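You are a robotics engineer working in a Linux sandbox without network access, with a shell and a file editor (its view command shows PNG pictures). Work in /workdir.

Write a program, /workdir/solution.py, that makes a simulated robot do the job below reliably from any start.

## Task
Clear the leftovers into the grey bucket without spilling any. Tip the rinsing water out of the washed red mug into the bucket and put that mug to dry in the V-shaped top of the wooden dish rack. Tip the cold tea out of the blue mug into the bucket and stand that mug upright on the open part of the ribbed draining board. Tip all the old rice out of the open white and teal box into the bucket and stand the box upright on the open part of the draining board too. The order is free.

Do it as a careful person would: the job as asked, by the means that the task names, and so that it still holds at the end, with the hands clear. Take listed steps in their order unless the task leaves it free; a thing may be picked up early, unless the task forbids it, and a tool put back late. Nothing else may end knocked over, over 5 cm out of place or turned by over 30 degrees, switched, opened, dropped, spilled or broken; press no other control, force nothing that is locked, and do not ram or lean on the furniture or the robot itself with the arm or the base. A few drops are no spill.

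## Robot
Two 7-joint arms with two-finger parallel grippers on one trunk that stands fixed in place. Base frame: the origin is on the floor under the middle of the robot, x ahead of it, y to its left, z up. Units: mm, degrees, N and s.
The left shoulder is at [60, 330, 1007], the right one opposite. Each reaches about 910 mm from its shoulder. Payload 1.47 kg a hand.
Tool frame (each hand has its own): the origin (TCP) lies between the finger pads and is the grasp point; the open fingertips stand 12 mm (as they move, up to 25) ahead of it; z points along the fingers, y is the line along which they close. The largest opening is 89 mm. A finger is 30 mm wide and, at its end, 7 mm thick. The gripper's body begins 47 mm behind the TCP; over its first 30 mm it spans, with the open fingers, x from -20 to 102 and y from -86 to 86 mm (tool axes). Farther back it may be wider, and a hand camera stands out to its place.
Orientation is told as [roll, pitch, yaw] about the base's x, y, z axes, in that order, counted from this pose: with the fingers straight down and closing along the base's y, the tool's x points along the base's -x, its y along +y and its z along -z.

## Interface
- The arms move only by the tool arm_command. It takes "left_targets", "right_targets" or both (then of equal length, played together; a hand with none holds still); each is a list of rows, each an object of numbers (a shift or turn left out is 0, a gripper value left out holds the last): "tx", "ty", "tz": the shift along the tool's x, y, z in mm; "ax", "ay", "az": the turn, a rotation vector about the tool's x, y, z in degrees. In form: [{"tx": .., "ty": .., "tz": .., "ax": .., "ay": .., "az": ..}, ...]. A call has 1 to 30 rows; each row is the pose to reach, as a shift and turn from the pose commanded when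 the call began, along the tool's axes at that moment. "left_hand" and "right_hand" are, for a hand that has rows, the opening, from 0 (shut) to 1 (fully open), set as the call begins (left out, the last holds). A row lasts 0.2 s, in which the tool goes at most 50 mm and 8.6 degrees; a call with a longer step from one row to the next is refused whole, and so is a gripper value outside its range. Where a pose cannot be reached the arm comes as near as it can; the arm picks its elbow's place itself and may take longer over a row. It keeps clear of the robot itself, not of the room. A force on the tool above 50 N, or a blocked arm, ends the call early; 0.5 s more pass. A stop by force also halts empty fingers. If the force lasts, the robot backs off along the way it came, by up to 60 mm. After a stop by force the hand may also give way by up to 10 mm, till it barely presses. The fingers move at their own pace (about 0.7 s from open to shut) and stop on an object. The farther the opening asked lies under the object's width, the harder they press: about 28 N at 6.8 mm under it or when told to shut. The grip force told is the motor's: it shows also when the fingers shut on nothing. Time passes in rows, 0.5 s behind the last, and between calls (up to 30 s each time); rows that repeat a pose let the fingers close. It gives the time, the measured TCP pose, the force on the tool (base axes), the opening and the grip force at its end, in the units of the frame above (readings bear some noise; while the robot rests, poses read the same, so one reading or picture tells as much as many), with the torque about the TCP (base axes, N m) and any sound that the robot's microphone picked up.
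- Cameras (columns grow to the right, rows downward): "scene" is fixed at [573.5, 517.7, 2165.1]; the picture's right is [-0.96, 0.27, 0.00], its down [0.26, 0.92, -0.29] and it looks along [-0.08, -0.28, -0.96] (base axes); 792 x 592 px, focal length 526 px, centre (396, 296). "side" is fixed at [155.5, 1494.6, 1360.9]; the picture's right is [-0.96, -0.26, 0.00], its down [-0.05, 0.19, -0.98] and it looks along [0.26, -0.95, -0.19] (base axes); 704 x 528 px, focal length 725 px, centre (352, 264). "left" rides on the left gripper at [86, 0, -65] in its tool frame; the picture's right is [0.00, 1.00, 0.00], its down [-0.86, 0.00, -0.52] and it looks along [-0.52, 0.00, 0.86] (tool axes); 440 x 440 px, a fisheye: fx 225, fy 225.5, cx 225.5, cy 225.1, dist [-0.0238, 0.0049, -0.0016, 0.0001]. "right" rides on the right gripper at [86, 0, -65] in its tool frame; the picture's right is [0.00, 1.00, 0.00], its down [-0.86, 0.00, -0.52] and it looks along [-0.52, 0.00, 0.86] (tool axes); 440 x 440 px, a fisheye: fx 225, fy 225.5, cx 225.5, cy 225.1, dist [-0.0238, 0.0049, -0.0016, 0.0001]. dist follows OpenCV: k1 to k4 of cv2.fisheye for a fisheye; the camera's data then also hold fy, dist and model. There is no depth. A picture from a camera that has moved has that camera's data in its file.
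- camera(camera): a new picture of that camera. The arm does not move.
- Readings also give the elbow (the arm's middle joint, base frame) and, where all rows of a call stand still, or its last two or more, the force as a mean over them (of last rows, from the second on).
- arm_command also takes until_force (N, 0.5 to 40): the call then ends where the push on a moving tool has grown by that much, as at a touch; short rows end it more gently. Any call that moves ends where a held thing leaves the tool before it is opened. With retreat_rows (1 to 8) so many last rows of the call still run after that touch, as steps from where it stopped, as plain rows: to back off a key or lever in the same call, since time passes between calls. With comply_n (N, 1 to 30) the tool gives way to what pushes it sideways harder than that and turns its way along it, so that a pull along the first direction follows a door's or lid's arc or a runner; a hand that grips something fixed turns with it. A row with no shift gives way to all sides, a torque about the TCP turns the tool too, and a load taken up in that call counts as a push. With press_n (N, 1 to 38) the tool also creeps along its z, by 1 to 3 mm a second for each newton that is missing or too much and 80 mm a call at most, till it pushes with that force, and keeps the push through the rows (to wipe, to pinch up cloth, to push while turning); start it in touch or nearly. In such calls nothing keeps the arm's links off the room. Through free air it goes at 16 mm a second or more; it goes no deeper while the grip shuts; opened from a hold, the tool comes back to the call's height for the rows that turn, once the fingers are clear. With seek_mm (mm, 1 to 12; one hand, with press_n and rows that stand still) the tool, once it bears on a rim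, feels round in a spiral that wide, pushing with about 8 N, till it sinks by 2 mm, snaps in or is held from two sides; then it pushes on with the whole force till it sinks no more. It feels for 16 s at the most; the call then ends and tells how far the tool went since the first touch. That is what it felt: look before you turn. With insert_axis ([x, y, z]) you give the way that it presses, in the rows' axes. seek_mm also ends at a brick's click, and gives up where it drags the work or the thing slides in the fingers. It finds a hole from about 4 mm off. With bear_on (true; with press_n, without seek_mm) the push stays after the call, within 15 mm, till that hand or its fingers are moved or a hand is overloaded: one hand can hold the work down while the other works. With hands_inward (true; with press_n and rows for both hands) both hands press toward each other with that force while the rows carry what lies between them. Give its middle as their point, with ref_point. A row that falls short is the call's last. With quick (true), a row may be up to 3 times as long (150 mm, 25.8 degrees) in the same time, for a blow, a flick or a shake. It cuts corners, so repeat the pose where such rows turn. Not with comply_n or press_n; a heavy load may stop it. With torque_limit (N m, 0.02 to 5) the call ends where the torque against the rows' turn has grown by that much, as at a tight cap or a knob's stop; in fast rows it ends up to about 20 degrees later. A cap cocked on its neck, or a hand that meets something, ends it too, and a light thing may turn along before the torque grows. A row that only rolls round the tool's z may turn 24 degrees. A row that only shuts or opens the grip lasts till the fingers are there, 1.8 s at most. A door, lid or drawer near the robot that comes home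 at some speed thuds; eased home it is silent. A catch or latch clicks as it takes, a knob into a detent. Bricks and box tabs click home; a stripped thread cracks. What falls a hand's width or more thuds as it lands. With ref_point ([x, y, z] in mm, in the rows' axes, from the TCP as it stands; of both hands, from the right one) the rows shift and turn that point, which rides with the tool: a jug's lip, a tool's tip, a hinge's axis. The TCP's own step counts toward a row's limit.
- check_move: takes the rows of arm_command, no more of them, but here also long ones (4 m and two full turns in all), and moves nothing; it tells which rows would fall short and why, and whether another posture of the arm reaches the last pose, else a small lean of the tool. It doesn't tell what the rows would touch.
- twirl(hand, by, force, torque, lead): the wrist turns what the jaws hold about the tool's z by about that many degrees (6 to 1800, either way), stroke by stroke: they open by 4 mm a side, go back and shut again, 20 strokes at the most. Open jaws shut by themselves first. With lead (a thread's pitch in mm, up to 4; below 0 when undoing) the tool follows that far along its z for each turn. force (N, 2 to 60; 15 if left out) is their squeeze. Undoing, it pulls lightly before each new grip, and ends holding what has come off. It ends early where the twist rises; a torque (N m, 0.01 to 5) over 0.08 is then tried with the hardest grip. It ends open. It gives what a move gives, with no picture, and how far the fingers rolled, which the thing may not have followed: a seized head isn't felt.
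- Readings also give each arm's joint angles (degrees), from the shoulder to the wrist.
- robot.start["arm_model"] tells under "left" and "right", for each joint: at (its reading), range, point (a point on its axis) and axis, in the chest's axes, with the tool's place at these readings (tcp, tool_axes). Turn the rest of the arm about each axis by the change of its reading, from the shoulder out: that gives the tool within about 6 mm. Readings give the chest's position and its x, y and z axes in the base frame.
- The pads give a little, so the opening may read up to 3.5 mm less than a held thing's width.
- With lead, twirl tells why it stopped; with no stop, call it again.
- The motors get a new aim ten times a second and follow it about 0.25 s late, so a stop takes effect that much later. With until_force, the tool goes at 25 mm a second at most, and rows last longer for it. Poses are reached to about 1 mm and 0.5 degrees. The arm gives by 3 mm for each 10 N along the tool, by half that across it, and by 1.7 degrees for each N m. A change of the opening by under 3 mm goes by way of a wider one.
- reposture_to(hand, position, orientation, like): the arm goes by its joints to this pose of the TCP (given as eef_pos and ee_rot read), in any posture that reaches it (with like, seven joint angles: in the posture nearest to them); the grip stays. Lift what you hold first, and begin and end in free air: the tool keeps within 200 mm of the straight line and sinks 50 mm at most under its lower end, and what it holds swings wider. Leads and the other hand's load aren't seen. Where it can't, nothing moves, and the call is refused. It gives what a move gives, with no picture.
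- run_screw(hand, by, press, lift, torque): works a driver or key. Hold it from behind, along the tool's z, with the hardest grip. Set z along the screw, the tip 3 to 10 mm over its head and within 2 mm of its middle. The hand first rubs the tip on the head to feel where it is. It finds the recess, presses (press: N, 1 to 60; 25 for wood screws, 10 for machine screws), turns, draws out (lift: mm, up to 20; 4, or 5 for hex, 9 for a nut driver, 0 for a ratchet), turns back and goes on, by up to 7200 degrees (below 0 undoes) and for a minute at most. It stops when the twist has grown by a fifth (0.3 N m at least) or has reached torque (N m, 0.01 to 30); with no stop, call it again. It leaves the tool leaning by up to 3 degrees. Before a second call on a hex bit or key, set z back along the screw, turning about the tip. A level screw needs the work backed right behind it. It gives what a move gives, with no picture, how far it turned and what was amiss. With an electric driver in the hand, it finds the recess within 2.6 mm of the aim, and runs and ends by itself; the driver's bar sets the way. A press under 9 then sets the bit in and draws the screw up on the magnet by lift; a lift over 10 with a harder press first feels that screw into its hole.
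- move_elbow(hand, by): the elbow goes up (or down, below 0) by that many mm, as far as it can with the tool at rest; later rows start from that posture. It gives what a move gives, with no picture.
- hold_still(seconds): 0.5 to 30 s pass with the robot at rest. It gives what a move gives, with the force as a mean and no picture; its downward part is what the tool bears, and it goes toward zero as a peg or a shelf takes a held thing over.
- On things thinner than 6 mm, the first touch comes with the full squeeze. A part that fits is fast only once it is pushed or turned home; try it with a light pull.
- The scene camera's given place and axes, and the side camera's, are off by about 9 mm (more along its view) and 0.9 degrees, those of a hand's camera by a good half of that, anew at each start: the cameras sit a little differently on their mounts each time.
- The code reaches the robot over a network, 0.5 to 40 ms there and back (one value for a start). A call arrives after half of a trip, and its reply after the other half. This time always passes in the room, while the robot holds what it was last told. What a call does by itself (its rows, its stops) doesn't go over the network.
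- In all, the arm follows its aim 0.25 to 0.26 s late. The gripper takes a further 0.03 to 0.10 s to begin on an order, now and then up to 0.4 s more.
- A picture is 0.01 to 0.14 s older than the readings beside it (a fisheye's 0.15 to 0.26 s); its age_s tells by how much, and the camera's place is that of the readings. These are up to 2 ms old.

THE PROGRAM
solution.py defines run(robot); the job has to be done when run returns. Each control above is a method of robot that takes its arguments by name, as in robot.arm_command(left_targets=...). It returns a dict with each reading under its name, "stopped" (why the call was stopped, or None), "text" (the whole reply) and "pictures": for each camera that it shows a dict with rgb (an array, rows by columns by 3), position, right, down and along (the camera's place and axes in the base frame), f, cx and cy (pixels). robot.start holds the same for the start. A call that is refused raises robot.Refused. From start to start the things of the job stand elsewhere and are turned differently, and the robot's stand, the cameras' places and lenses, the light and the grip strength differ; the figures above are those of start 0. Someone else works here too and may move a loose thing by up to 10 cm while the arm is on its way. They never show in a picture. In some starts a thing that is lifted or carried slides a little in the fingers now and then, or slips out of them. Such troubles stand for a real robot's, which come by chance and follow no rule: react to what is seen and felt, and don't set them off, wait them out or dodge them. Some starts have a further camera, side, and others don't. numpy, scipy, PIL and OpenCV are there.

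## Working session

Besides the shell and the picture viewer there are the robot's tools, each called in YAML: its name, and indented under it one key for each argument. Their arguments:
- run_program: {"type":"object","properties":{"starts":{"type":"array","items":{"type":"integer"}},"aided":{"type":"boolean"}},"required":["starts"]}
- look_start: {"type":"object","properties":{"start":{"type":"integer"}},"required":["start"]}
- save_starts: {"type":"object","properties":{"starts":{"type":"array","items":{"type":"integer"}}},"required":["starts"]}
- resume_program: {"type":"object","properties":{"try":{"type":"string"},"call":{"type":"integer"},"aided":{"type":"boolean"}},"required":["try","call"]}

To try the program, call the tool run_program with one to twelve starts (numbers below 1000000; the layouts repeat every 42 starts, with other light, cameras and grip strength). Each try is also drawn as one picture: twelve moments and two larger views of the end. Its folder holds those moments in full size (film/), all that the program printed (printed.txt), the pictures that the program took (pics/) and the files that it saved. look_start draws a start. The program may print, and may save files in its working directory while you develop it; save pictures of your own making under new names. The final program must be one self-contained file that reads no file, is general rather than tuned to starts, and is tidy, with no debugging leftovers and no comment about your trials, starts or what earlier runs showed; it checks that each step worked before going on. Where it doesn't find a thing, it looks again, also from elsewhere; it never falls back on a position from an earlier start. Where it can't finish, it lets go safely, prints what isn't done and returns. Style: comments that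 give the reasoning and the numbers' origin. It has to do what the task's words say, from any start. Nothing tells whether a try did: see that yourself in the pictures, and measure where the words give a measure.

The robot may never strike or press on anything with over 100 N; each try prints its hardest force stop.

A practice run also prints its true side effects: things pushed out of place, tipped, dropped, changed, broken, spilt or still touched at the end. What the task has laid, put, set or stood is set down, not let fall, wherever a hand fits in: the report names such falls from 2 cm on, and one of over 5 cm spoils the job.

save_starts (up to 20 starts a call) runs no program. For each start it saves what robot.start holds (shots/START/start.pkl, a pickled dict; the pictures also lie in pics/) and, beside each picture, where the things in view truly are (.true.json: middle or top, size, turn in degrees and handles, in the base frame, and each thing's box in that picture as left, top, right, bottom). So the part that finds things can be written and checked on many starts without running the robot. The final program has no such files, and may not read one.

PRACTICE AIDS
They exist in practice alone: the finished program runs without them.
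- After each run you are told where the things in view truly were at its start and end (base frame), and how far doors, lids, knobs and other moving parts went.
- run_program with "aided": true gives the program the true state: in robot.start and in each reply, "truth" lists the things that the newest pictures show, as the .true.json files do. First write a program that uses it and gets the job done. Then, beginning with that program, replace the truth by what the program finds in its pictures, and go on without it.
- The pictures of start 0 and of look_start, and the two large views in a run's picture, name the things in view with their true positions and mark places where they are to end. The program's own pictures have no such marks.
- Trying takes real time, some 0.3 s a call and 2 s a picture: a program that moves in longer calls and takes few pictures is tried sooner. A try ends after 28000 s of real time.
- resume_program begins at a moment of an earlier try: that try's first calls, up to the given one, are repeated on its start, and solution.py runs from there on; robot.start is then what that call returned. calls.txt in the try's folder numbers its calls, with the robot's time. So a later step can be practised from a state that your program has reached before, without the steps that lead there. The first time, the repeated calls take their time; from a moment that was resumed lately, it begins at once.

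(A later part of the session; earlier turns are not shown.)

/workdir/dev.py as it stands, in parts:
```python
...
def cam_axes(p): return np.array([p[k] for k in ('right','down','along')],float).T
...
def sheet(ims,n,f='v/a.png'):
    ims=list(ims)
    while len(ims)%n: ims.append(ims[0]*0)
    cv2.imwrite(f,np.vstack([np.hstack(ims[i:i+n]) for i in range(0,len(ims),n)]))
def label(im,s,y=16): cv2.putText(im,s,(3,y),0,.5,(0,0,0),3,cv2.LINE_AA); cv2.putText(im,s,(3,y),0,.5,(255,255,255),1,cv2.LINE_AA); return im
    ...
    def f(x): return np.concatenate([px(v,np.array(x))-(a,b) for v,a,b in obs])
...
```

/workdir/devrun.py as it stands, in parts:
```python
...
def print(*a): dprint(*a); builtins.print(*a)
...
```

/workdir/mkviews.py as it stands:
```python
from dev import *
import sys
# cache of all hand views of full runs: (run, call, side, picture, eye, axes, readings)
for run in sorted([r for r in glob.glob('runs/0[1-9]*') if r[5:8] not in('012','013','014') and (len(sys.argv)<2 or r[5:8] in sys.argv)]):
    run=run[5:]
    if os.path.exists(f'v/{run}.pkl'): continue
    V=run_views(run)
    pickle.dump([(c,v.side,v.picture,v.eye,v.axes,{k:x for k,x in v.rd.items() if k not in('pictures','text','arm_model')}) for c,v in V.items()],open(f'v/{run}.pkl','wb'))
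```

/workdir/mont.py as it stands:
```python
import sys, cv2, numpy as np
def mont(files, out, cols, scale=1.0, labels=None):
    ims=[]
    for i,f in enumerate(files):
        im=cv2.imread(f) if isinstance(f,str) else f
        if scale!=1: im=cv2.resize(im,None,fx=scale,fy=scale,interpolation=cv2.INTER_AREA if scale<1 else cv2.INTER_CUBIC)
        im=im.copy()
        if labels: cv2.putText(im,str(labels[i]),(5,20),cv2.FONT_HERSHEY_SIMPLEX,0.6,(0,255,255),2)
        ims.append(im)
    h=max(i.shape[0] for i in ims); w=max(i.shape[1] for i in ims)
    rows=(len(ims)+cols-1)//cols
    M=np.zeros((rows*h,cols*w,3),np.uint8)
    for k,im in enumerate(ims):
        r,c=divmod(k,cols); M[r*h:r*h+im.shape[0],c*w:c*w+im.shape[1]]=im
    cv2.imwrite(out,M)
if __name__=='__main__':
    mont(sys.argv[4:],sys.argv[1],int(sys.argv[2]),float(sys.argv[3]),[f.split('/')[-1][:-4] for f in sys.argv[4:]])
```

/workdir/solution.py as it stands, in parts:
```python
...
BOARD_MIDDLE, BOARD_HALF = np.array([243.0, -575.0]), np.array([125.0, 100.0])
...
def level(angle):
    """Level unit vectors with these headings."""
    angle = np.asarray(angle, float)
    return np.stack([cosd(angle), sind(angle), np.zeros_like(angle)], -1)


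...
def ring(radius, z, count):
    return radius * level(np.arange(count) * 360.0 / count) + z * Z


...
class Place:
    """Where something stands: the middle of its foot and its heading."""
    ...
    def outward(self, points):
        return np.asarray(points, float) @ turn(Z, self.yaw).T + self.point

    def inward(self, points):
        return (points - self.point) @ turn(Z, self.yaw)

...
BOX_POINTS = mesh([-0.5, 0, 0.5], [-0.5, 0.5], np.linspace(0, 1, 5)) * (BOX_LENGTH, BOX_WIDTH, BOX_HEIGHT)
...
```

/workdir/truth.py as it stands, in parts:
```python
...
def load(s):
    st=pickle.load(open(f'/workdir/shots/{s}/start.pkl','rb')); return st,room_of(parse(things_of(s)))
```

run_program:
  starts: [46694,93359,140023,186681,233344,280010,326673,373336,419999,466663,513336,559993]

```text
start 46694: the program ran to its end; ended at 473 s after 224 calls; force stops 0; side effects: none; picture: runs/028_start46694/film.png
truly, at the start (base frame, mm): mug middle [606.0, -99.0, 952.0], turned 0.0 degrees; bucket middle [597.0, 191.0, 869.0], turned -90.0 degrees; dish rack top [674.0, -379.0, 1056.0], turned 94.0 degrees; mug middle [352.0, 650.0, 951.0], turned -173.0 degrees; draining board top [595.0, -115.0, 905.0], turned -90.0 degrees; fragrant rice box middle [470.0, 602.0, 989.0], turned -72.0 degrees; bucket handle middle [465.0, 191.0, 975.0], turned to 93.0 degrees (shut 93.0, open -93.0); dish rack wing middle [670.0, -390.0, 1040.0], turned to -0.0 degrees (shut 72.0, open 0.0); dish rack middle [674.0, -371.0, 1049.0], turned 94.0 degrees
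truly, at the end (base frame, mm): mug middle [631.0, -387.0, 1112.0], turned -62.0 degrees; bucket middle [597.0, 191.0, 869.0], turned -90.0 degrees; dish rack top [674.0, -379.0, 1056.0], turned 94.0 degrees; mug middle [515.0, -82.0, 952.0], turned -180.0 degrees; draining board top [595.0, -115.0, 905.0], turned -90.0 degrees; fragrant rice box middle [646.0, -145.0, 990.0], turned 165.0 degrees; bucket handle middle [465.0, 191.0, 975.0], turned to 93.0 degrees (shut 93.0, open -93.0)
truly, parts that move: bucket handle turns from 93 (shut) to -93 (open) degrees: 93 at the start, 93 to 93 on the way, 93 at the end; dish rack wing turns from 72 (shut) to 0 (open) degrees: -0 at the start, -0 to -0 on the way, -0 at the end; cup shelf turns from 85 (shut) to 0 (open) degrees: -0 at the start, -0 to -0 on the way, -0 at the end; tap spout turns from 0 (shut) to 40 (open) degrees: -0 at the start, -0 to -0 on the way, -0 at the end; tap lever turns from 0 (shut) to 30 (open) degrees: 0 at the start, 0 to 0 on the way, 0 at the end; tap heat collar turns from 0 (shut) to 70 (open) degrees: 0 at the start, 0 to 0 on the way, 0 at the end; soap dispenser pump slides from 0 (shut) to 13 (open) mm: -0 at the start, -0 to -0 on the way, -0 at the end; pepper mill head turns from 0 (shut) to 360 (open) degrees: -0 at the start, -0 to -0 on the way, -0 at the end
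The red mug is emptied and in its place.
The blue mug is emptied and in its place.
The rice box is emptied and in its place.

start 93359: the program ran to its end; ended at 450 s after 209 calls; force stops 0; side effects: none; picture: runs/028_start93359/film.png
truly, at the start (base frame, mm): mug middle [573.0, -273.0, 953.0], turned -114.0 degrees; bucket middle [497.0, 91.0, 869.0], turned -90.0 degrees; dish rack top [571.0, -511.0, 1056.0], turned -90.0 degrees; mug middle [333.0, 501.0, 951.0], turned 6.0 degrees; draining board top [495.0, -215.0, 905.0], turned -90.0 degrees; fragrant rice box middle [501.0, 474.0, 989.0], turned -158.0 degrees; bucket handle middle [364.0, 91.0, 975.0], turned to 93.0 degrees (shut 93.0, open -93.0); tap spout middle [664.0, -60.0, 1160.0], turned to -0.0 degrees (shut 0.0, open 40.0); small whisk middle [651.0, 432.0, 1004.0], turned -69.0 degrees; table spoon middle [651.0, 443.0, 990.0], turned 129.0 degrees
truly, at the end (base frame, mm): mug middle [556.0, -508.0, 1112.0], turned -63.0 degrees; bucket middle [497.0, 91.0, 869.0], turned -90.0 degrees; dish rack top [571.0, -511.0, 1056.0], turned -90.0 degrees; mug middle [577.0, -232.0, 952.0], turned -19.0 degrees; draining board top [495.0, -215.0, 905.0], turned -90.0 degrees; fragrant rice box middle [433.0, -190.0, 989.0], turned 89.0 degrees; teaspoon middle [400.0, 635.0, 911.0], turned 5.0 degrees; soap dispenser pump middle [540.0, 680.0, 1062.0], slid to -0.0 (shut 0.0, open 13.0)
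truly, parts that move: bucket handle turns from 93 (shut) to -93 (open) degrees: 93 at the start, 93 to 93 on the way, 93 at the end; tap spout turns from 0 (shut) to 40 (open) degrees: -0 at the start, -0 to -0 on the way, -0 at the end; soap dispenser pump slides from 0 (shut) to 13 (open) mm: -0 at the start, -0 to -0 on the way, -0 at the end; pepper mill head turns from 0 (shut) to 360 (open) degrees: -0 at the start, -0 to -0 on the way, -0 at the end; tap lever turns from 0 (shut) to 30 (open) degrees: 0 at the start, 0 to 0 on the way, 0 at the end; tap heat collar turns from 0 (shut) to 70 (open) degrees: 0 at the start, 0 to 0 on the way, 0 at the end; cup shelf turns from 85 (shut) to 0 (open) degrees: 0.2 at the start, 0 to 0.2 on the way, -0 at the end; dish rack wing turns from 72 (shut) to 0 (open) degrees: -0 at the start, -0 to -0 on the way, -0 at the end
The rice box has moved in the fingers.
The red mug is emptied and in its place.
The blue mug is emptied and in its place.
The rice box is emptied and in its place.

start 140023: the program ran to its end; ended at 478 s after 217 calls; force stops 0; side effects: none; picture: runs/028_start140023/film.png
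truly, at the start (base frame, mm): mug middle [582.0, -152.0, 952.0], turned -49.0 degrees; bucket middle [547.0, 141.0, 869.0], turned -90.0 degrees; dish rack top [619.0, -421.0, 1056.0], turned 91.0 degrees; mug middle [383.0, 541.0, 951.0], turned -83.0 degrees; draining board top [545.0, -165.0, 905.0], turned -90.0 degrees; fragrant rice box middle [539.0, 580.0, 989.0], turned 79.0 degrees; tap spout middle [714.0, -10.0, 1160.0], turned to -0.0 degrees (shut 0.0, open 40.0); bucket handle middle [415.0, 141.0, 975.0], turned to 93.0 degrees (shut 93.0, open -93.0); tap lever middle [731.0, 9.0, 1010.0], turned to 0.0 degrees (shut 0.0, open 30.0); tap heat collar middle [731.0, -22.0, 975.0], turned to 0.0 degrees (shut 0.0, open 70.0); dish rack middle [619.0, -413.0, 1049.0], turned 91.0 degrees
truly, at the end (base frame, mm): mug middle [550.0, -424.0, 1111.0], turned 0.0 degrees; bucket middle [547.0, 141.0, 869.0], turned -90.0 degrees; dish rack top [619.0, -421.0, 1056.0], turned 91.0 degrees; mug middle [598.0, -170.0, 952.0], turned 151.0 degrees; draining board top [545.0, -165.0, 905.0], turned -90.0 degrees; fragrant rice box middle [471.0, -162.0, 989.0], turned -90.0 degrees; bucket handle middle [415.0, 141.0, 975.0], turned to 93.0 degrees (shut 93.0, open -93.0)
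truly, parts that move: tap spout turns from 0 (shut) to 40 (open) degrees: -0 at the start, -0 to -0 on the way, -0 at the end; bucket handle turns from 93 (shut) to -93 (open) degrees: 93 at the start, 93 to 93 on the way, 93 at the end; tap lever turns from 0 (shut) to 30 (open) degrees: 0 at the start, 0 to 0 on the way, 0 at the end; tap heat collar turns from 0 (shut) to 70 (open) degrees: 0 at the start, 0 to 0 on the way, 0 at the end; soap dispenser pump slides from 0 (shut) to 13 (open) mm: -0 at the start, -0 to -0 on the way, -0 at the end; dish rack wing turns from 72 (shut) to 0 (open) degrees: -0 at the start, -0 to -0 on the way, -0 at the end; pepper mill head turns from 0 (shut) to 360 (open) degrees: -0 at the start, -0 to -0 on the way, -0 at the end; cup shelf turns from 85 (shut) to 0 (open) degrees: -0 at the start, -0 to -0 on the way, -0 at the end
The red mug is emptied and in its place.
The blue mug is emptied and in its place.
The rice box is emptied and in its place.

start 186681: the program ran to its end; ended at 441 s after 198 calls; force stops 0; side effects: none; picture: runs/028_start186681/film.png
truly, at the start (base frame, mm): mug middle [524.0, -101.0, 951.0], turned 106.0 degrees; bucket middle [497.0, 141.0, 869.0], turned -90.0 degrees; dish rack top [571.0, -461.0, 1056.0], turned -90.0 degrees; mug middle [324.0, 513.0, 951.0], turned -70.0 degrees; draining board top [495.0, -165.0, 905.0], turned -90.0 degrees; fragrant rice box middle [483.0, 537.0, 989.0], turned 52.0 degrees; bucket handle middle [364.0, 141.0, 975.0], turned to 93.0 degrees (shut 93.0, open -93.0); tap spout middle [664.0, -10.0, 1160.0], turned to -0.0 degrees (shut 0.0, open 40.0); tap lever middle [681.0, 9.0, 1010.0], turned to 0.0 degrees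 (shut 0.0, open 30.0)
truly, at the end (base frame, mm): mug middle [491.0, -464.0, 1109.0], turned -90.0 degrees; bucket middle [497.0, 141.0, 869.0], turned -90.0 degrees; dish rack top [571.0, -461.0, 1056.0], turned -90.0 degrees; mug middle [575.0, -186.0, 952.0], turned -13.0 degrees; draining board top [495.0, -165.0, 905.0], turned -90.0 degrees; fragrant rice box middle [436.0, -147.0, 989.0], turned -90.0 degrees; bucket handle middle [365.0, 141.0, 975.0], turned to 93.0 degrees (shut 93.0, open -93.0); teaspoon middle [400.0, 685.0, 911.0], turned 5.0 degrees; dish rack middle [571.0, -469.0, 1049.0], turned -90.0 degrees; dish rack wing middle [576.0, -451.0, 1040.0], turned to -0.0 degrees (shut 72.0, open 0.0)
truly, parts that move: bucket handle turns from 93 (shut) to -93 (open) degrees: 93 at the start, 93 to 93 on the way, 93 at the end; tap spout turns from 0 (shut) to 40 (open) degrees: -0 at the start, -0 to -0 on the way, -0 at the end; tap lever turns from 0 (shut) to 30 (open) degrees: 0 at the start, 0 to 0 on the way, 0 at the end; soap dispenser pump slides from 0 (shut) to 13 (open) mm: -0 at the start, -0 to -0 on the way, -0 at the end; pepper mill head turns from 0 (shut) to 360 (open) degrees: -0 at the start, -0 to -0 on the way, -0 at the end; tap heat collar turns from 0 (shut) to 70 (open) degrees: 0 at the start, 0 to 0 on the way, 0 at the end; cup shelf turns from 85 (shut) to 0 (open) degrees: -0 at the start, -0 to -0 on the way, -0 at the end; dish rack wing turns from 72 (shut) to 0 (open) degrees: -0 at the start, -0 to -0 on the way, -0 at the end
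Stopped with the blue mug: stopped in row 6 (left hand): the held thing left the tool; the commanded pose is now the measured one
The blue mug has moved in the fingers.
The rice box has moved in the fingers.
The red mug is emptied and in its place.
The blue mug is emptied and in its place.
The rice box is emptied and in its place.

start 233344: the program ran to its end; ended at 449 s after 208 calls; force stops 0; side effects: none; picture: runs/028_start233344/film.png
truly, at the start (base frame, mm): mug middle [543.0, -120.0, 952.0], turned 34.0 degrees; bucket middle [497.0, 141.0, 869.0], turned -90.0 degrees; dish rack top [571.0, -461.0, 1056.0], turned -90.0 degrees; mug middle [261.0, 459.0, 951.0], turned -132.0 degrees; draining board top [495.0, -165.0, 905.0], turned -90.0 degrees; fragrant rice box middle [498.0, 580.0, 989.0], turned 17.0 degrees; bucket handle middle [364.0, 141.0, 975.0], turned to 93.0 degrees (shut 93.0, open -93.0); tap spout middle [664.0, -10.0, 1160.0], turned to -0.0 degrees (shut 0.0, open 40.0); tap lever middle [681.0, 9.0, 1010.0], turned to 0.0 degrees (shut 0.0, open 30.0)
truly, at the end (base frame, mm): mug middle [500.0, -464.0, 1109.0], turned -90.0 degrees; bucket middle [497.0, 141.0, 869.0], turned -90.0 degrees; dish rack top [571.0, -461.0, 1056.0], turned -90.0 degrees; mug middle [555.0, -164.0, 952.0], turned 121.0 degrees; draining board top [495.0, -165.0, 905.0], turned -90.0 degrees; fragrant rice box middle [437.0, -163.0, 990.0], turned -90.0 degrees; bucket handle middle [364.0, 141.0, 975.0], turned to 93.0 degrees (shut 93.0, open -93.0); teaspoon middle [400.0, 685.0, 911.0], turned 5.0 degrees; dish rack middle [571.0, -469.0, 1049.0], turned -90.0 degrees; dish rack wing middle [576.0,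 -451.0, 1040.0], turned to -0.0 degrees (shut 72.0, open 0.0)
truly, parts that move: bucket handle turns from 93 (shut) to -93 (open) degrees: 93 at the start, 93 to 93 on the way, 93 at the end; tap spout turns from 0 (shut) to 40 (open) degrees: -0 at the start, -0 to -0 on the way, -0 at the end; tap lever turns from 0 (shut) to 30 (open) degrees: 0 at the start, 0 to 0 on the way, 0 at the end; soap dispenser pump slides from 0 (shut) to 13 (open) mm: -0 at the start, -0 to -0 on the way, -0 at the end; pepper mill head turns from 0 (shut) to 360 (open) degrees: -0 at the start, -0 to -0 on the way, -0 at the end; tap heat collar turns from 0 (shut) to 70 (open) degrees: 0 at the start, 0 to 0 on the way, 0 at the end; cup shelf turns from 85 (shut) to 0 (open) degrees: -0 at the start, -0 to -0 on the way, -0 at the end; dish rack wing turns from 72 (shut) to 0 (open) degrees: -0 at the start, -0 to -0 on the way, -0 at the end
The red mug is emptied and in its place.
The blue mug is emptied and in its place.
The rice box is emptied and in its place.

start 280010: the program ran to its end; ended at 392 s after 180 calls; force stops 0; side effects: none; picture: runs/028_start280010/film.png
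truly, at the start (base frame, mm): mug middle [472.0, -145.0, 952.0], turned 1.0 degrees; bucket middle [580.0, 146.0, 869.0], turned -98.0 degrees; dish rack top [621.0, -461.0, 1056.0], turned -90.0 degrees; mug middle [407.0, 524.0, 951.0], turned 50.0 degrees; draining board top [545.0, -165.0, 905.0], turned -90.0 degrees; fragrant rice box middle [559.0, 530.0, 989.0], turned -180.0 degrees; bucket handle middle [449.0, 163.0, 975.0], turned to 93.0 degrees (shut 93.0, open -93.0); tap spout middle [714.0, -10.0, 1160.0], turned to -0.0 degrees (shut 0.0, open 40.0)
truly, at the end (base frame, mm): mug middle [545.0, -448.0, 1110.0], turned 87.0 degrees; bucket middle [580.0, 146.0, 869.0], turned -98.0 degrees; dish rack top [621.0, -461.0, 1056.0], turned -90.0 degrees; mug middle [624.0, -186.0, 952.0], turned -16.0 degrees; draining board top [545.0, -165.0, 905.0], turned -90.0 degrees; fragrant rice box middle [485.0, -161.0, 989.0], turned 105.0 degrees; bucket handle middle [449.0, 163.0, 975.0], turned to 93.0 degrees (shut 93.0, open -93.0)
truly, parts that move: bucket handle turns from 93 (shut) to -93 (open) degrees: 93 at the start, 93 to 93 on the way, 93 at the end; tap spout turns from 0 (shut) to 40 (open) degrees: -0 at the start, -0 to -0 on the way, -0 at the end; soap dispenser pump slides from 0 (shut) to 13 (open) mm: -0 at the start, -0 to -0 on the way, -0 at the end; cup shelf turns from 85 (shut) to 0 (open) degrees: -0 at the start, -0 to -0 on the way, -0 at the end; dish rack wing turns from 72 (shut) to 0 (open) degrees: -0 at the start, -0 to -0 on the way, -0 at the end; tap lever turns from 0 (shut) to 30 (open) degrees: 0 at the start, 0 to 0 on the way, 0 at the end; tap heat collar turns from 0 (shut) to 70 (open) degrees: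 0 at the start, 0 to 0 on the way, 0 at the end; pepper mill head turns from 0 (shut) to 360 (open) degrees: -0 at the start, -0 to -0 on the way, -0 at the end
The red mug has moved in the fingers.
The rice box has moved in the fingers.
The rice box has moved in the fingers.
The red mug is emptied and in its place.
The blue mug is emptied and in its place.
The rice box is emptied and in its place.

start 326673: the program ran to its end; ended at 381 s after 179 calls; force stops 0; side effects: none; picture: runs/028_start326673/film.png
truly, at the start (base frame, mm): mug middle [637.0, -109.0, 951.0], turned -143.0 degrees; bucket middle [629.0, 135.0, 869.0], turned -170.0 degrees; dish rack top [526.0, -465.0, 1052.0], turned -90.0 degrees; mug middle [407.0, 473.0, 951.0], turned 54.0 degrees; draining board top [595.0, -165.0, 905.0], turned -90.0 degrees; fragrant rice box middle [465.0, 608.0, 989.0], turned 177.0 degrees; bucket handle middle [606.0, 266.0, 975.0], turned to 93.0 degrees (shut 93.0, open -93.0)
truly, at the end (base frame, mm): mug middle [508.0, -454.0, 1106.0], turned 85.0 degrees; bucket middle [629.0, 135.0, 869.0], turned -170.0 degrees; dish rack top [526.0, -465.0, 1052.0], turned -90.0 degrees; mug middle [678.0, -187.0, 952.0], turned -31.0 degrees; draining board top [595.0, -165.0, 905.0], turned -90.0 degrees; fragrant rice box middle [534.0, -160.0, 989.0], turned 105.0 degrees; dish rack wing middle [530.0, -455.0, 1036.0], turned to -0.0 degrees (shut 72.0, open 0.0); dish rack middle [526.0, -473.0, 1045.0], turned -90.0 degrees; cup shelf middle [534.0, -322.0, 961.0], turned to -0.0 degrees (shut 85.0, open 0.0)
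truly, parts that move: bucket handle turns from 93 (shut) to -93 (open) degrees: 93 at the start, 93 to 93 on the way, 93 at the end; soap dispenser pump slides from 0 (shut) to 13 (open) mm: -0 at the start, -0 to -0 on the way, -0 at the end; tap spout turns from 0 (shut) to 40 (open) degrees: -0 at the start, -0 to -0 on the way, -0 at the end; cup shelf turns from 85 (shut) to 0 (open) degrees: -0 at the start, -0 to -0 on the way, -0 at the end; dish rack wing turns from 72 (shut) to 0 (open) degrees: -0 at the start, -0 to -0 on the way, -0 at the end; tap lever turns from 0 (shut) to 30 (open) degrees: 0 at the start, 0 to 0 on the way, 0 at the end; tap heat collar turns from 0 (shut) to 70 (open) degrees: 0 at the start, 0 to 0 on the way, 0 at the end; pepper mill head turns from 0 (shut) to 360 (open) degrees: -0 at the start, -0 to -0 on the way, -0 at the end
The red mug is emptied and in its place.
The blue mug is emptied and in its place.
The rice box is emptied and in its place.

start 373336: the program ran to its end; ended at 449 s after 205 calls; force stops 0; side effects: none; picture: runs/028_start373336/film.png
truly, at the start (base frame, mm): mug middle [604.0, -195.0, 952.0], turned -166.0 degrees; bucket middle [547.0, 141.0, 869.0], turned -90.0 degrees; dish rack top [627.0, -438.0, 1056.0], turned -85.0 degrees; mug middle [305.0, 463.0, 951.0], turned 32.0 degrees; draining board top [545.0, -165.0, 905.0], turned -90.0 degrees; fragrant rice box middle [519.0, 543.0, 989.0], turned 135.0 degrees; bucket handle middle [414.0, 141.0, 975.0], turned to 93.0 degrees (shut 93.0, open -93.0); dish rack middle [628.0, -446.0, 1049.0], turned -85.0 degrees; dish rack wing middle [631.0, -427.0, 1040.0], turned to -0.0 degrees (shut 72.0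, open 0.0); cup shelf middle [622.0, -295.0, 965.0], turned to -0.0 degrees (shut 85.0, open 0.0)
truly, at the end (base frame, mm): mug middle [555.0, -440.0, 1111.0], turned -69.0 degrees; bucket middle [547.0, 141.0, 869.0], turned -90.0 degrees; dish rack top [627.0, -438.0, 1056.0], turned -85.0 degrees; mug middle [609.0, -147.0, 952.0], turned 103.0 degrees; draining board top [545.0, -165.0, 905.0], turned -90.0 degrees; fragrant rice box middle [487.0, -146.0, 989.0], turned 121.0 degrees; bucket handle middle [415.0, 141.0, 975.0], turned to 93.0 degrees (shut 93.0, open -93.0)
truly, parts that move: bucket handle turns from 93 (shut) to -93 (open) degrees: 93 at the start, 93 to 93 on the way, 93 at the end; dish rack wing turns from 72 (shut) to 0 (open) degrees: -0 at the start, -0 to -0 on the way, -0 at the end; cup shelf turns from 85 (shut) to 0 (open) degrees: -0 at the start, -0 to -0 on the way, -0 at the end; soap dispenser pump slides from 0 (shut) to 13 (open) mm: -0 at the start, -0 to -0 on the way, -0 at the end; tap spout turns from 0 (shut) to 40 (open) degrees: -0 at the start, -0 to -0 on the way, -0 at the end; tap lever turns from 0 (shut) to 30 (open) degrees: 0 at the start, 0 to 0 on the way, 0 at the end; tap heat collar turns from 0 (shut) to 70 (open) degrees: 0 at the start, 0 to 0 on the way, 0 at the end; pepper mill head turns from 0 (shut) to 360 (open) degrees: -0 at the start, -0 to -0 on the way, -0 at the end
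The red mug is emptied and in its place.
The blue mug is emptied and in its place.
The rice box is emptied and in its place.

start 419999: the program ran to its end; ended at 390 s after 181 calls; force stops 0; side effects: none; picture: runs/028_start419999/film.png
truly, at the start (base frame, mm): mug middle [574.0, -42.0, 951.0], turned 161.0 degrees; bucket middle [497.0, 191.0, 869.0], turned -90.0 degrees; dish rack top [571.0, -411.0, 1056.0], turned -90.0 degrees; mug middle [247.0, 590.0, 951.0], turned -1.0 degrees; draining board top [495.0, -115.0, 905.0], turned -90.0 degrees; fragrant rice box middle [482.0, 574.0, 989.0], turned 49.0 degrees; bucket handle middle [365.0, 191.0, 975.0], turned to 93.0 degrees (shut 93.0, open -93.0); tap spout middle [664.0, 40.0, 1160.0], turned to -0.0 degrees (shut 0.0, open 40.0); tap lever middle [681.0, 59.0, 1010.0], turned to 0.0 degrees (shut 0.0, open 30.0)
truly, at the end (base frame, mm): mug middle [497.0, -416.0, 1108.0], turned -90.0 degrees; bucket middle [497.0, 191.0, 869.0], turned -90.0 degrees; dish rack top [571.0, -411.0, 1056.0], turned -90.0 degrees; mug middle [579.0, -138.0, 952.0], turned -31.0 degrees; draining board top [495.0, -115.0, 905.0], turned -90.0 degrees; fragrant rice box middle [436.0, -97.0, 989.0], turned -75.0 degrees; bucket handle middle [365.0, 191.0, 975.0], turned to 93.0 degrees (shut 93.0, open -93.0); dish rack middle [571.0, -419.0, 1049.0], turned -90.0 degrees; dish rack wing middle [576.0, -401.0, 1040.0], turned to -0.0 degrees (shut 72.0, open 0.0)
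truly, parts that move: bucket handle turns from 93 (shut) to -93 (open) degrees: 93 at the start, 93 to 93 on the way, 93 at the end; tap spout turns from 0 (shut) to 40 (open) degrees: -0 at the start, -0 to -0 on the way, -0 at the end; tap lever turns from 0 (shut) to 30 (open) degrees: 0 at the start, 0 to 0 on the way, 0 at the end; soap dispenser pump slides from 0 (shut) to 13 (open) mm: -0 at the start, -0 to -0 on the way, -0 at the end; cup shelf turns from 85 (shut) to 0 (open) degrees: -0 at the start, -0 to -0 on the way, -0 at the end; tap heat collar turns from 0 (shut) to 70 (open) degrees: 0 at the start, 0 to 0 on the way, 0 at the end; dish rack wing turns from 72 (shut) to 0 (open) degrees: -0 at the start, -0 to -0 on the way, -0 at the end; pepper mill head turns from 0 (shut) to 360 (open) degrees: -0 at the start, -0 to -0 on the way, -0 at the end
The red mug is emptied and in its place.
The blue mug is emptied and in its place.
The rice box is emptied and in its place.

start 466663: the program ran to its end; ended at 408 s after 188 calls; force stops 0; side effects: none; picture: runs/028_start466663/film.png
truly, at the start (base frame, mm): mug middle [502.0, -247.0, 952.0], turned 104.0 degrees; bucket middle [497.0, 91.0, 869.0], turned -90.0 degrees; dish rack top [571.0, -511.0, 1056.0], turned -90.0 degrees; mug middle [265.0, 417.0, 951.0], turned -164.0 degrees; draining board top [495.0, -215.0, 905.0], turned -90.0 degrees; fragrant rice box middle [484.0, 487.0, 989.0], turned 34.0 degrees; bucket handle middle [364.0, 91.0, 975.0], turned to 93.0 degrees (shut 93.0, open -93.0); tap spout middle [664.0, -60.0, 1160.0], turned to -0.0 degrees (shut 0.0, open 40.0)
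truly, at the end (base frame, mm): mug middle [494.0, -506.0, 1111.0], turned -79.0 degrees; bucket middle [497.0, 91.0, 869.0], turned -90.0 degrees; dish rack top [571.0, -511.0, 1056.0], turned -90.0 degrees; mug middle [543.0, -226.0, 952.0], turned 164.0 degrees; draining board top [495.0, -215.0, 905.0], turned -90.0 degrees; fragrant rice box middle [433.0, -197.0, 989.0], turned -75.0 degrees; teaspoon middle [400.0, 635.0, 911.0], turned 5.0 degrees; soap dispenser pump middle [540.0, 680.0, 1062.0], slid to -0.0 (shut 0.0, open 13.0)
truly, parts that move: bucket handle turns from 93 (shut) to -93 (open) degrees: 93 at the start, 93 to 93 on the way, 93 at the end; tap spout turns from 0 (shut) to 40 (open) degrees: -0 at the start, -0 to -0 on the way, -0 at the end; soap dispenser pump slides from 0 (shut) to 13 (open) mm: -0 at the start, -0 to -0 on the way, -0 at the end; pepper mill head turns from 0 (shut) to 360 (open) degrees: -0 at the start, -0 to -0 on the way, -0 at the end; tap lever turns from 0 (shut) to 30 (open) degrees: 0 at the start, 0 to 0 on the way, 0 at the end; tap heat collar turns from 0 (shut) to 70 (open) degrees: 0 at the start, 0 to 0 on the way, 0 at the end; cup shelf turns from 85 (shut) to 0 (open) degrees: -0 at the start, -0 to -0 on the way, -0 at the end; dish rack wing turns from 72 (shut) to 0 (open) degrees: -0 at the start, -0 to -0 on the way, -0 at the end
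The rice box has moved in the fingers.
The red mug is emptied and in its place.
The blue mug is emptied and in its place.
The rice box is emptied and in its place.

start 513336: the program ran to its end; ended at 481 s after 220 calls; force stops 0; side effects: none; picture: runs/028_start513336/film.png
truly, at the start (base frame, mm): mug middle [565.0, -213.0, 953.0], turned 27.0 degrees; bucket middle [547.0, 141.0, 869.0], turned -90.0 degrees; dish rack top [621.0, -461.0, 1056.0], turned -90.0 degrees; mug middle [412.0, 577.0, 951.0], turned -23.0 degrees; draining board top [545.0, -165.0, 905.0], turned -90.0 degrees; fragrant rice box middle [325.0, 437.0, 989.0], turned -4.0 degrees; bucket handle middle [414.0, 141.0, 975.0], turned to 93.0 degrees (shut 93.0, open -93.0); tap spout middle [714.0, -10.0, 1160.0], turned to -0.0 degrees (shut 0.0, open 40.0)
truly, at the end (base frame, mm): mug middle [541.0, -464.0, 1109.0], turned -90.0 degrees; bucket middle [547.0, 141.0, 869.0], turned -90.0 degrees; dish rack top [621.0, -461.0, 1056.0], turned -90.0 degrees; mug middle [627.0, -189.0, 952.0], turned -31.0 degrees; draining board top [545.0, -165.0, 905.0], turned -90.0 degrees; fragrant rice box middle [485.0, -148.0, 989.0], turned 105.0 degrees; bucket handle middle [415.0, 141.0, 975.0], turned to 93.0 degrees (shut 93.0, open -93.0)
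truly, parts that move: bucket handle turns from 93 (shut) to -93 (open) degrees: 93 at the start, 93 to 93 on the way, 93 at the end; tap spout turns from 0 (shut) to 40 (open) degrees: -0 at the start, -0 to -0 on the way, -0 at the end; soap dispenser pump slides from 0 (shut) to 13 (open) mm: -0 at the start, -0 to -0 on the way, -0 at the end; cup shelf turns from 85 (shut) to 0 (open) degrees: -0 at the start, -0 to -0 on the way, -0 at the end; dish rack wing turns from 72 (shut) to 0 (open) degrees: -0 at the start, -0 to -0 on the way, -0 at the end; tap lever turns from 0 (shut) to 30 (open) degrees: 0 at the start, 0 to 0 on the way, 0 at the end; tap heat collar turns from 0 (shut) to 70 (open) degrees: 0 at the start, 0 to 0 on the way, 0 at the end; pepper mill head turns from 0 (shut) to 360 (open) degrees: -0 at the start, -0 to -0 on the way, -0 at the end
The rice box has moved in the fingers.
The red mug is emptied and in its place.
The blue mug is emptied and in its place.
The rice box is emptied and in its place.

start 559993: the program ran to its end; ended at 468 s after 218 calls; force stops 0; side effects: none; picture: runs/028_start559993/film.png
truly, at the start (base frame, mm): mug middle [638.0, -160.0, 952.0], turned -64.0 degrees; bucket middle [568.0, 127.0, 869.0], turned -89.0 degrees; dish rack top [630.0, -407.0, 1056.0], turned -91.0 degrees; mug middle [325.0, 555.0, 951.0], turned 45.0 degrees; draining board top [545.0, -165.0, 905.0], turned -90.0 degrees; fragrant rice box middle [551.0, 496.0, 989.0], turned -53.0 degrees; bucket handle middle [435.0, 124.0, 975.0], turned to 93.0 degrees (shut 93.0, open -93.0); tap spout middle [714.0, -10.0, 1160.0], turned to -0.0 degrees (shut 0.0, open 40.0)
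truly, at the end (base frame, mm): mug middle [554.0, -401.0, 1111.0], turned -83.0 degrees; bucket middle [568.0, 127.0, 869.0], turned -89.0 degrees; dish rack top [630.0, -407.0, 1056.0], turned -91.0 degrees; mug middle [593.0, -121.0, 952.0], turned 149.0 degrees; fragrant rice box middle [498.0, -131.0, 989.0], turned -45.0 degrees
truly, parts that move: bucket handle turns from 93 (shut) to -93 (open) degrees: 93 at the start, 93 to 93 on the way, 93 at the end; tap spout turns from 0 (shut) to 40 (open) degrees: -0 at the start, -0 to -0 on the way, -0 at the end; soap dispenser pump slides from 0 (shut) to 13 (open) mm: -0 at the start, -0 to -0 on the way, -0 at the end; cup shelf turns from 85 (shut) to 0 (open) degrees: -0 at the start, -0 to -0 on the way, -0 at the end; dish rack wing turns from 72 (shut) to 0 (open) degrees: -0 at the start, -0 to -0 on the way, -0 at the end; tap lever turns from 0 (shut) to 30 (open) degrees: 0 at the start, 0 to 0 on the way, 0 at the end; tap heat collar turns from 0 (shut) to 70 (open) degrees: 0 at the start, 0 to 0 on the way, 0 at the end; pepper mill head turns from 0 (shut) to 360 (open) degrees: -0 at the start, -0 to -0 on the way, -0 at the end
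The red mug is emptied and in its place.
The blue mug is emptied and in its place.
The rice box is emptied and in its place.
```

```bash
cd /workdir && cmp solution.py final_v2.py && python3 - <<'E'
from dev import *
import json
# start: red (x,y,z), blue (x,y,z,yaw), box (x,y,z,yaw), board (x,y), rack (x,y,yaw) -- true end poses from the report
T={46694:((631,-387,1112),(515,-82,952,-180),(646,-145,990,165),(595,-115),(674,-379,94)),
93359:((556,-508,1112),(577,-232,952,-19),(433,-190,989,89),(495,-215),(571,-511,-90)),
140023:((550,-424,1111),(598,-170,952,151),(471,-162,989,-90),(545,-165),(619,-421,91)),
186681:((491,-464,1109),(575,-186,952,-13),(436,-147,989,-90),(495,-165),(571,-461,-90)),
233344:((500,-464,1109),(555,-164,952,121),(437,-163,990,-90),(495,-165),(571,-461,-90)),
280010:((545,-448,1110),(624,-186,952,-16),(485,-161,989,105),(545,-165),(621,-461,-90)),
326673:((508,-454,1106),(678,-187,952,-31),(534,-160,989,105),(595,-165),(526,-465,-90)),
373336:((555,-440,1111),(609,-147,952,103),(487,-146,989,121),(545,-165),(627,-438,-85)),
419999:((497,-416,1108),(579,-138,952,-31),(436,-97,989,-75),(495,-115),(571,-411,-90)),
466663:((494,-506,1111),(543,-226,952,164),(433,-197,989,-75),(495,-215),(571,-511,-90)),
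513336:((541,-464,1109),(627,-189,952,-31),(485,-148,989,105),(545,-165),(621,-461,-90)),
559993:((554,-401,1111),(593,-121,952,149),(498,-131,989,-45),(545,-165),(630,-407,-91))}
rows=[]
for s,(red,blue,box,board,rack) in T.items():
    r=Place(rack[0],rack[1],rack[2]+90).inward(np.array(red,float))
    c=np.array(blue[:3],float)-19*level(blue[3]); f=lambda P:(BOARD_HALF-np.abs(P[:,:2]-board)).min()
    print(s,'red along/across V',r[:2].round(),'(area 170/100) | blue foot inside by %.0f'%f(c+ring(39,0,36)),'| box foot inside by %.0f'%f(Place(box[0],box[1],box[3]).outward(BOX_POINTS)))
    # pictures taken upright again over the bucket, or over the V
    ims={}
    for fn in sorted(glob.glob(f'runs/028_start{s}/pics/*_[lr]*.json')):
        p=json.load(open(fn)); ims.setdefault(fn.split('_')[-1][:-5],[]).append((fn[:-4]+'png',np.array(p['position']),np.array(p['along']),np.array(p['right'])))
    over=[x for x in ims['right'][6:] if x[1][1]<-330 and x[3][1]*0+x[1][2]<1300 and x[1][2]>1150]
    L=ims['left'][5:]; tips=[i for i,x in enumerate(L) if abs(x[3][2])>0.5]; tips=[i for i in tips if i+1 not in tips]
    pick=[over[0][0]]+[L[i+2][0] for i in tips[:2]]
    gam=lambda x:(255*(x/255.)**.6).astype(np.uint8)
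    end=cv2.imread(sorted(glob.glob(f'runs/028_start{s}/film/*.png'))[-1]); p=json.load(open(f'runs/028_start{s}/pics/000_scene.json'))
    d=(np.array([board[0]+37,board[1]-25,980])-p['position'])@cam_axes(p); u=(d[:2]/d[2]*p['f']+(p['cx'],p['cy']))*400/592+(52,0); k=p['f']/d[2]*400/592
    e=cv2.resize(cv2.getRectSubPix(end,(int(1100*k),int(1100*k)),tuple(map(float,u))),(260,260),interpolation=cv2.INTER_CUBIC)
    rows.append(label(np.hstack([gam(cv2.imread(x)[110:370,125:325]) for x in pick]+[e]),str(s)))
sheet(rows,2)
E
```

```text
46694 red along/across V [43.  5.] (area 170/100) | blue foot inside by 25 | box foot inside by 12
93359 red along/across V [-15.   3.] (area 170/100) | blue foot inside by 22 | box foot inside by 17
140023 red along/across V [69.  2.] (area 170/100) | blue foot inside by 16 | box foot inside by 27
186681 red along/across V [-80.  -3.] (area 170/100) | blue foot inside by 25 | box foot inside by 24
233344 red along/across V [-71.  -3.] (area 170/100) | blue foot inside by 16 | box foot inside by 40
280010 red along/across V [-76.  13.] (area 170/100) | blue foot inside by 25 | box foot inside by 27
326673 red along/across V [-18.  11.] (area 170/100) | blue foot inside by 19 | box foot inside by 26
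373336 red along/across V [-72.   4.] (area 170/100) | blue foot inside by 18 | box foot inside by 17
419999 red along/across V [-74.  -5.] (area 170/100) | blue foot inside by 18 | box foot inside by 20
466663 red along/across V [-77.   5.] (area 170/100) | blue foot inside by 20 | box foot inside by 20
513336 red along/across V [-80.  -3.] (area 170/100) | blue foot inside by 20 | box foot inside by 21
559993 red along/across V [-76.   5.] (area 170/100) | blue foot inside by 22 | box foot inside by 8
```

View /workdir/v/a.png

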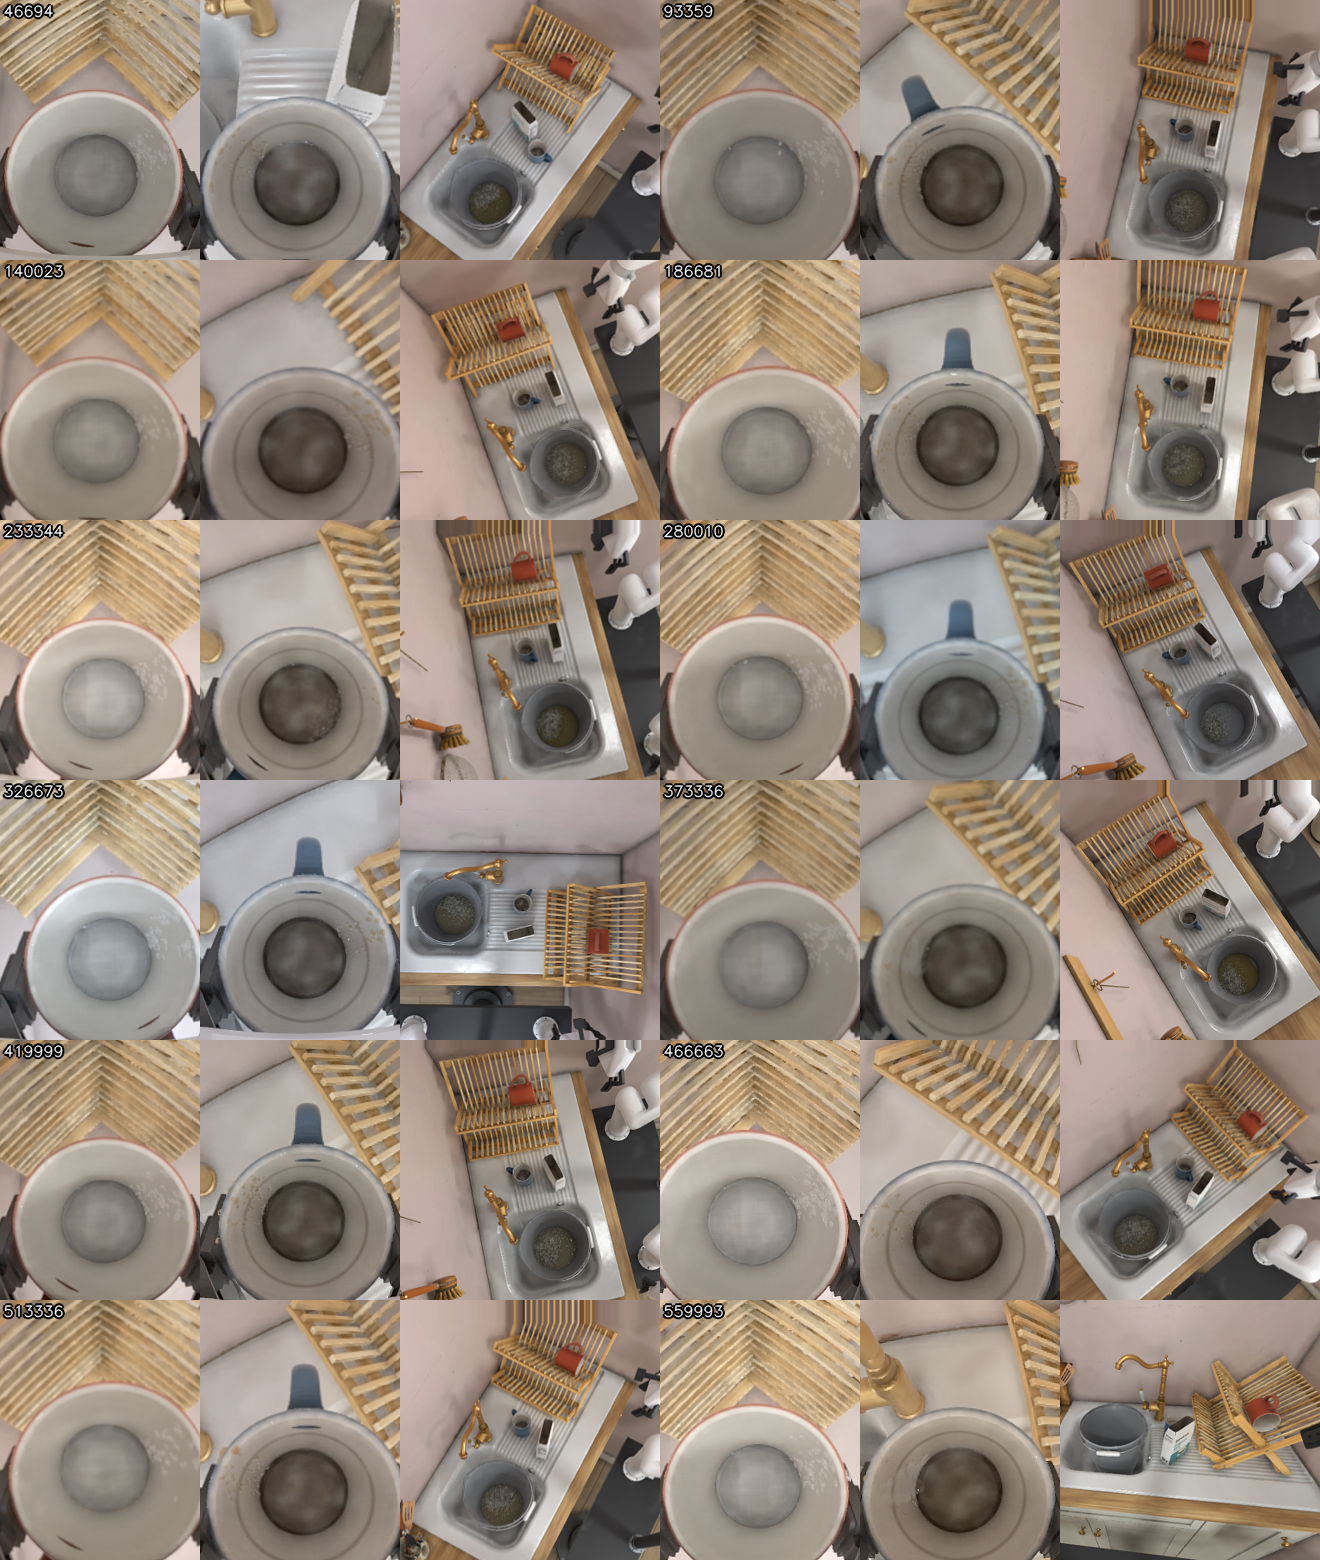

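```bash
cd /workdir && python3 - <<'E'
from dev import *
import json
ims=[]; gam=lambda x:(255*(x/255.)**.55).astype(np.uint8)
def pics(s):
    L=[]
    for fn in sorted(glob.glob(f'runs/028_start{s}/pics/*_left.json'))[5:]:
        p=json.load(open(fn)); L.append((fn[:-4]+'png',np.array(p['position']),np.array(p['down']),np.array(p['right'])))
    tipped=[i for i,x in enumerate(L) if abs(x[3][2])>0.2 or x[2][2]>0.3]
    return L,[i for i in tipped if i+1 not in tipped and 0<L[i][1][1]+150<500]
for s in (46694,93359,140023,186681,233344,280010,326673,373336,419999,466663,513336,559993):
    L,tips=pics(s); i=tips[0] if s in (46694,) else tips[-1]
    def boxness(i): im=cv2.imread(L[i+2][0]).astype(int); return -np.sum((im[...,0]-im[...,2]>12)[200:360,130:320])
    print(s,tips)
    ims.append(label(np.hstack([gam(cv2.imread(L[i+2][0])[100:380,140:310]) for i in (tips[0],tips[-1])]),str(s)))
top=np.vstack([np.hstack(ims[i:i+4]) for i in (0,4,8)])
L,tips=pics(280010); low=np.hstack([cv2.resize(cv2.imread(L[i][0]),(340,340)) for i in (tips[0]-1,tips[0]+1,tips[-1]-1,len(L)-1)])
cv2.imwrite('v/a.png',np.vstack([top,low]))
E
```

```text
46694 [4, 12]
93359 [4, 13]
140023 [4, 12]
186681 [6, 14]
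233344 [4, 12]
280010 [4, 12]
326673 [4, 12]
373336 [4, 12]
419999 [4, 12]
466663 [4, 12]
513336 [4, 12]
559993 [5, 13]
```

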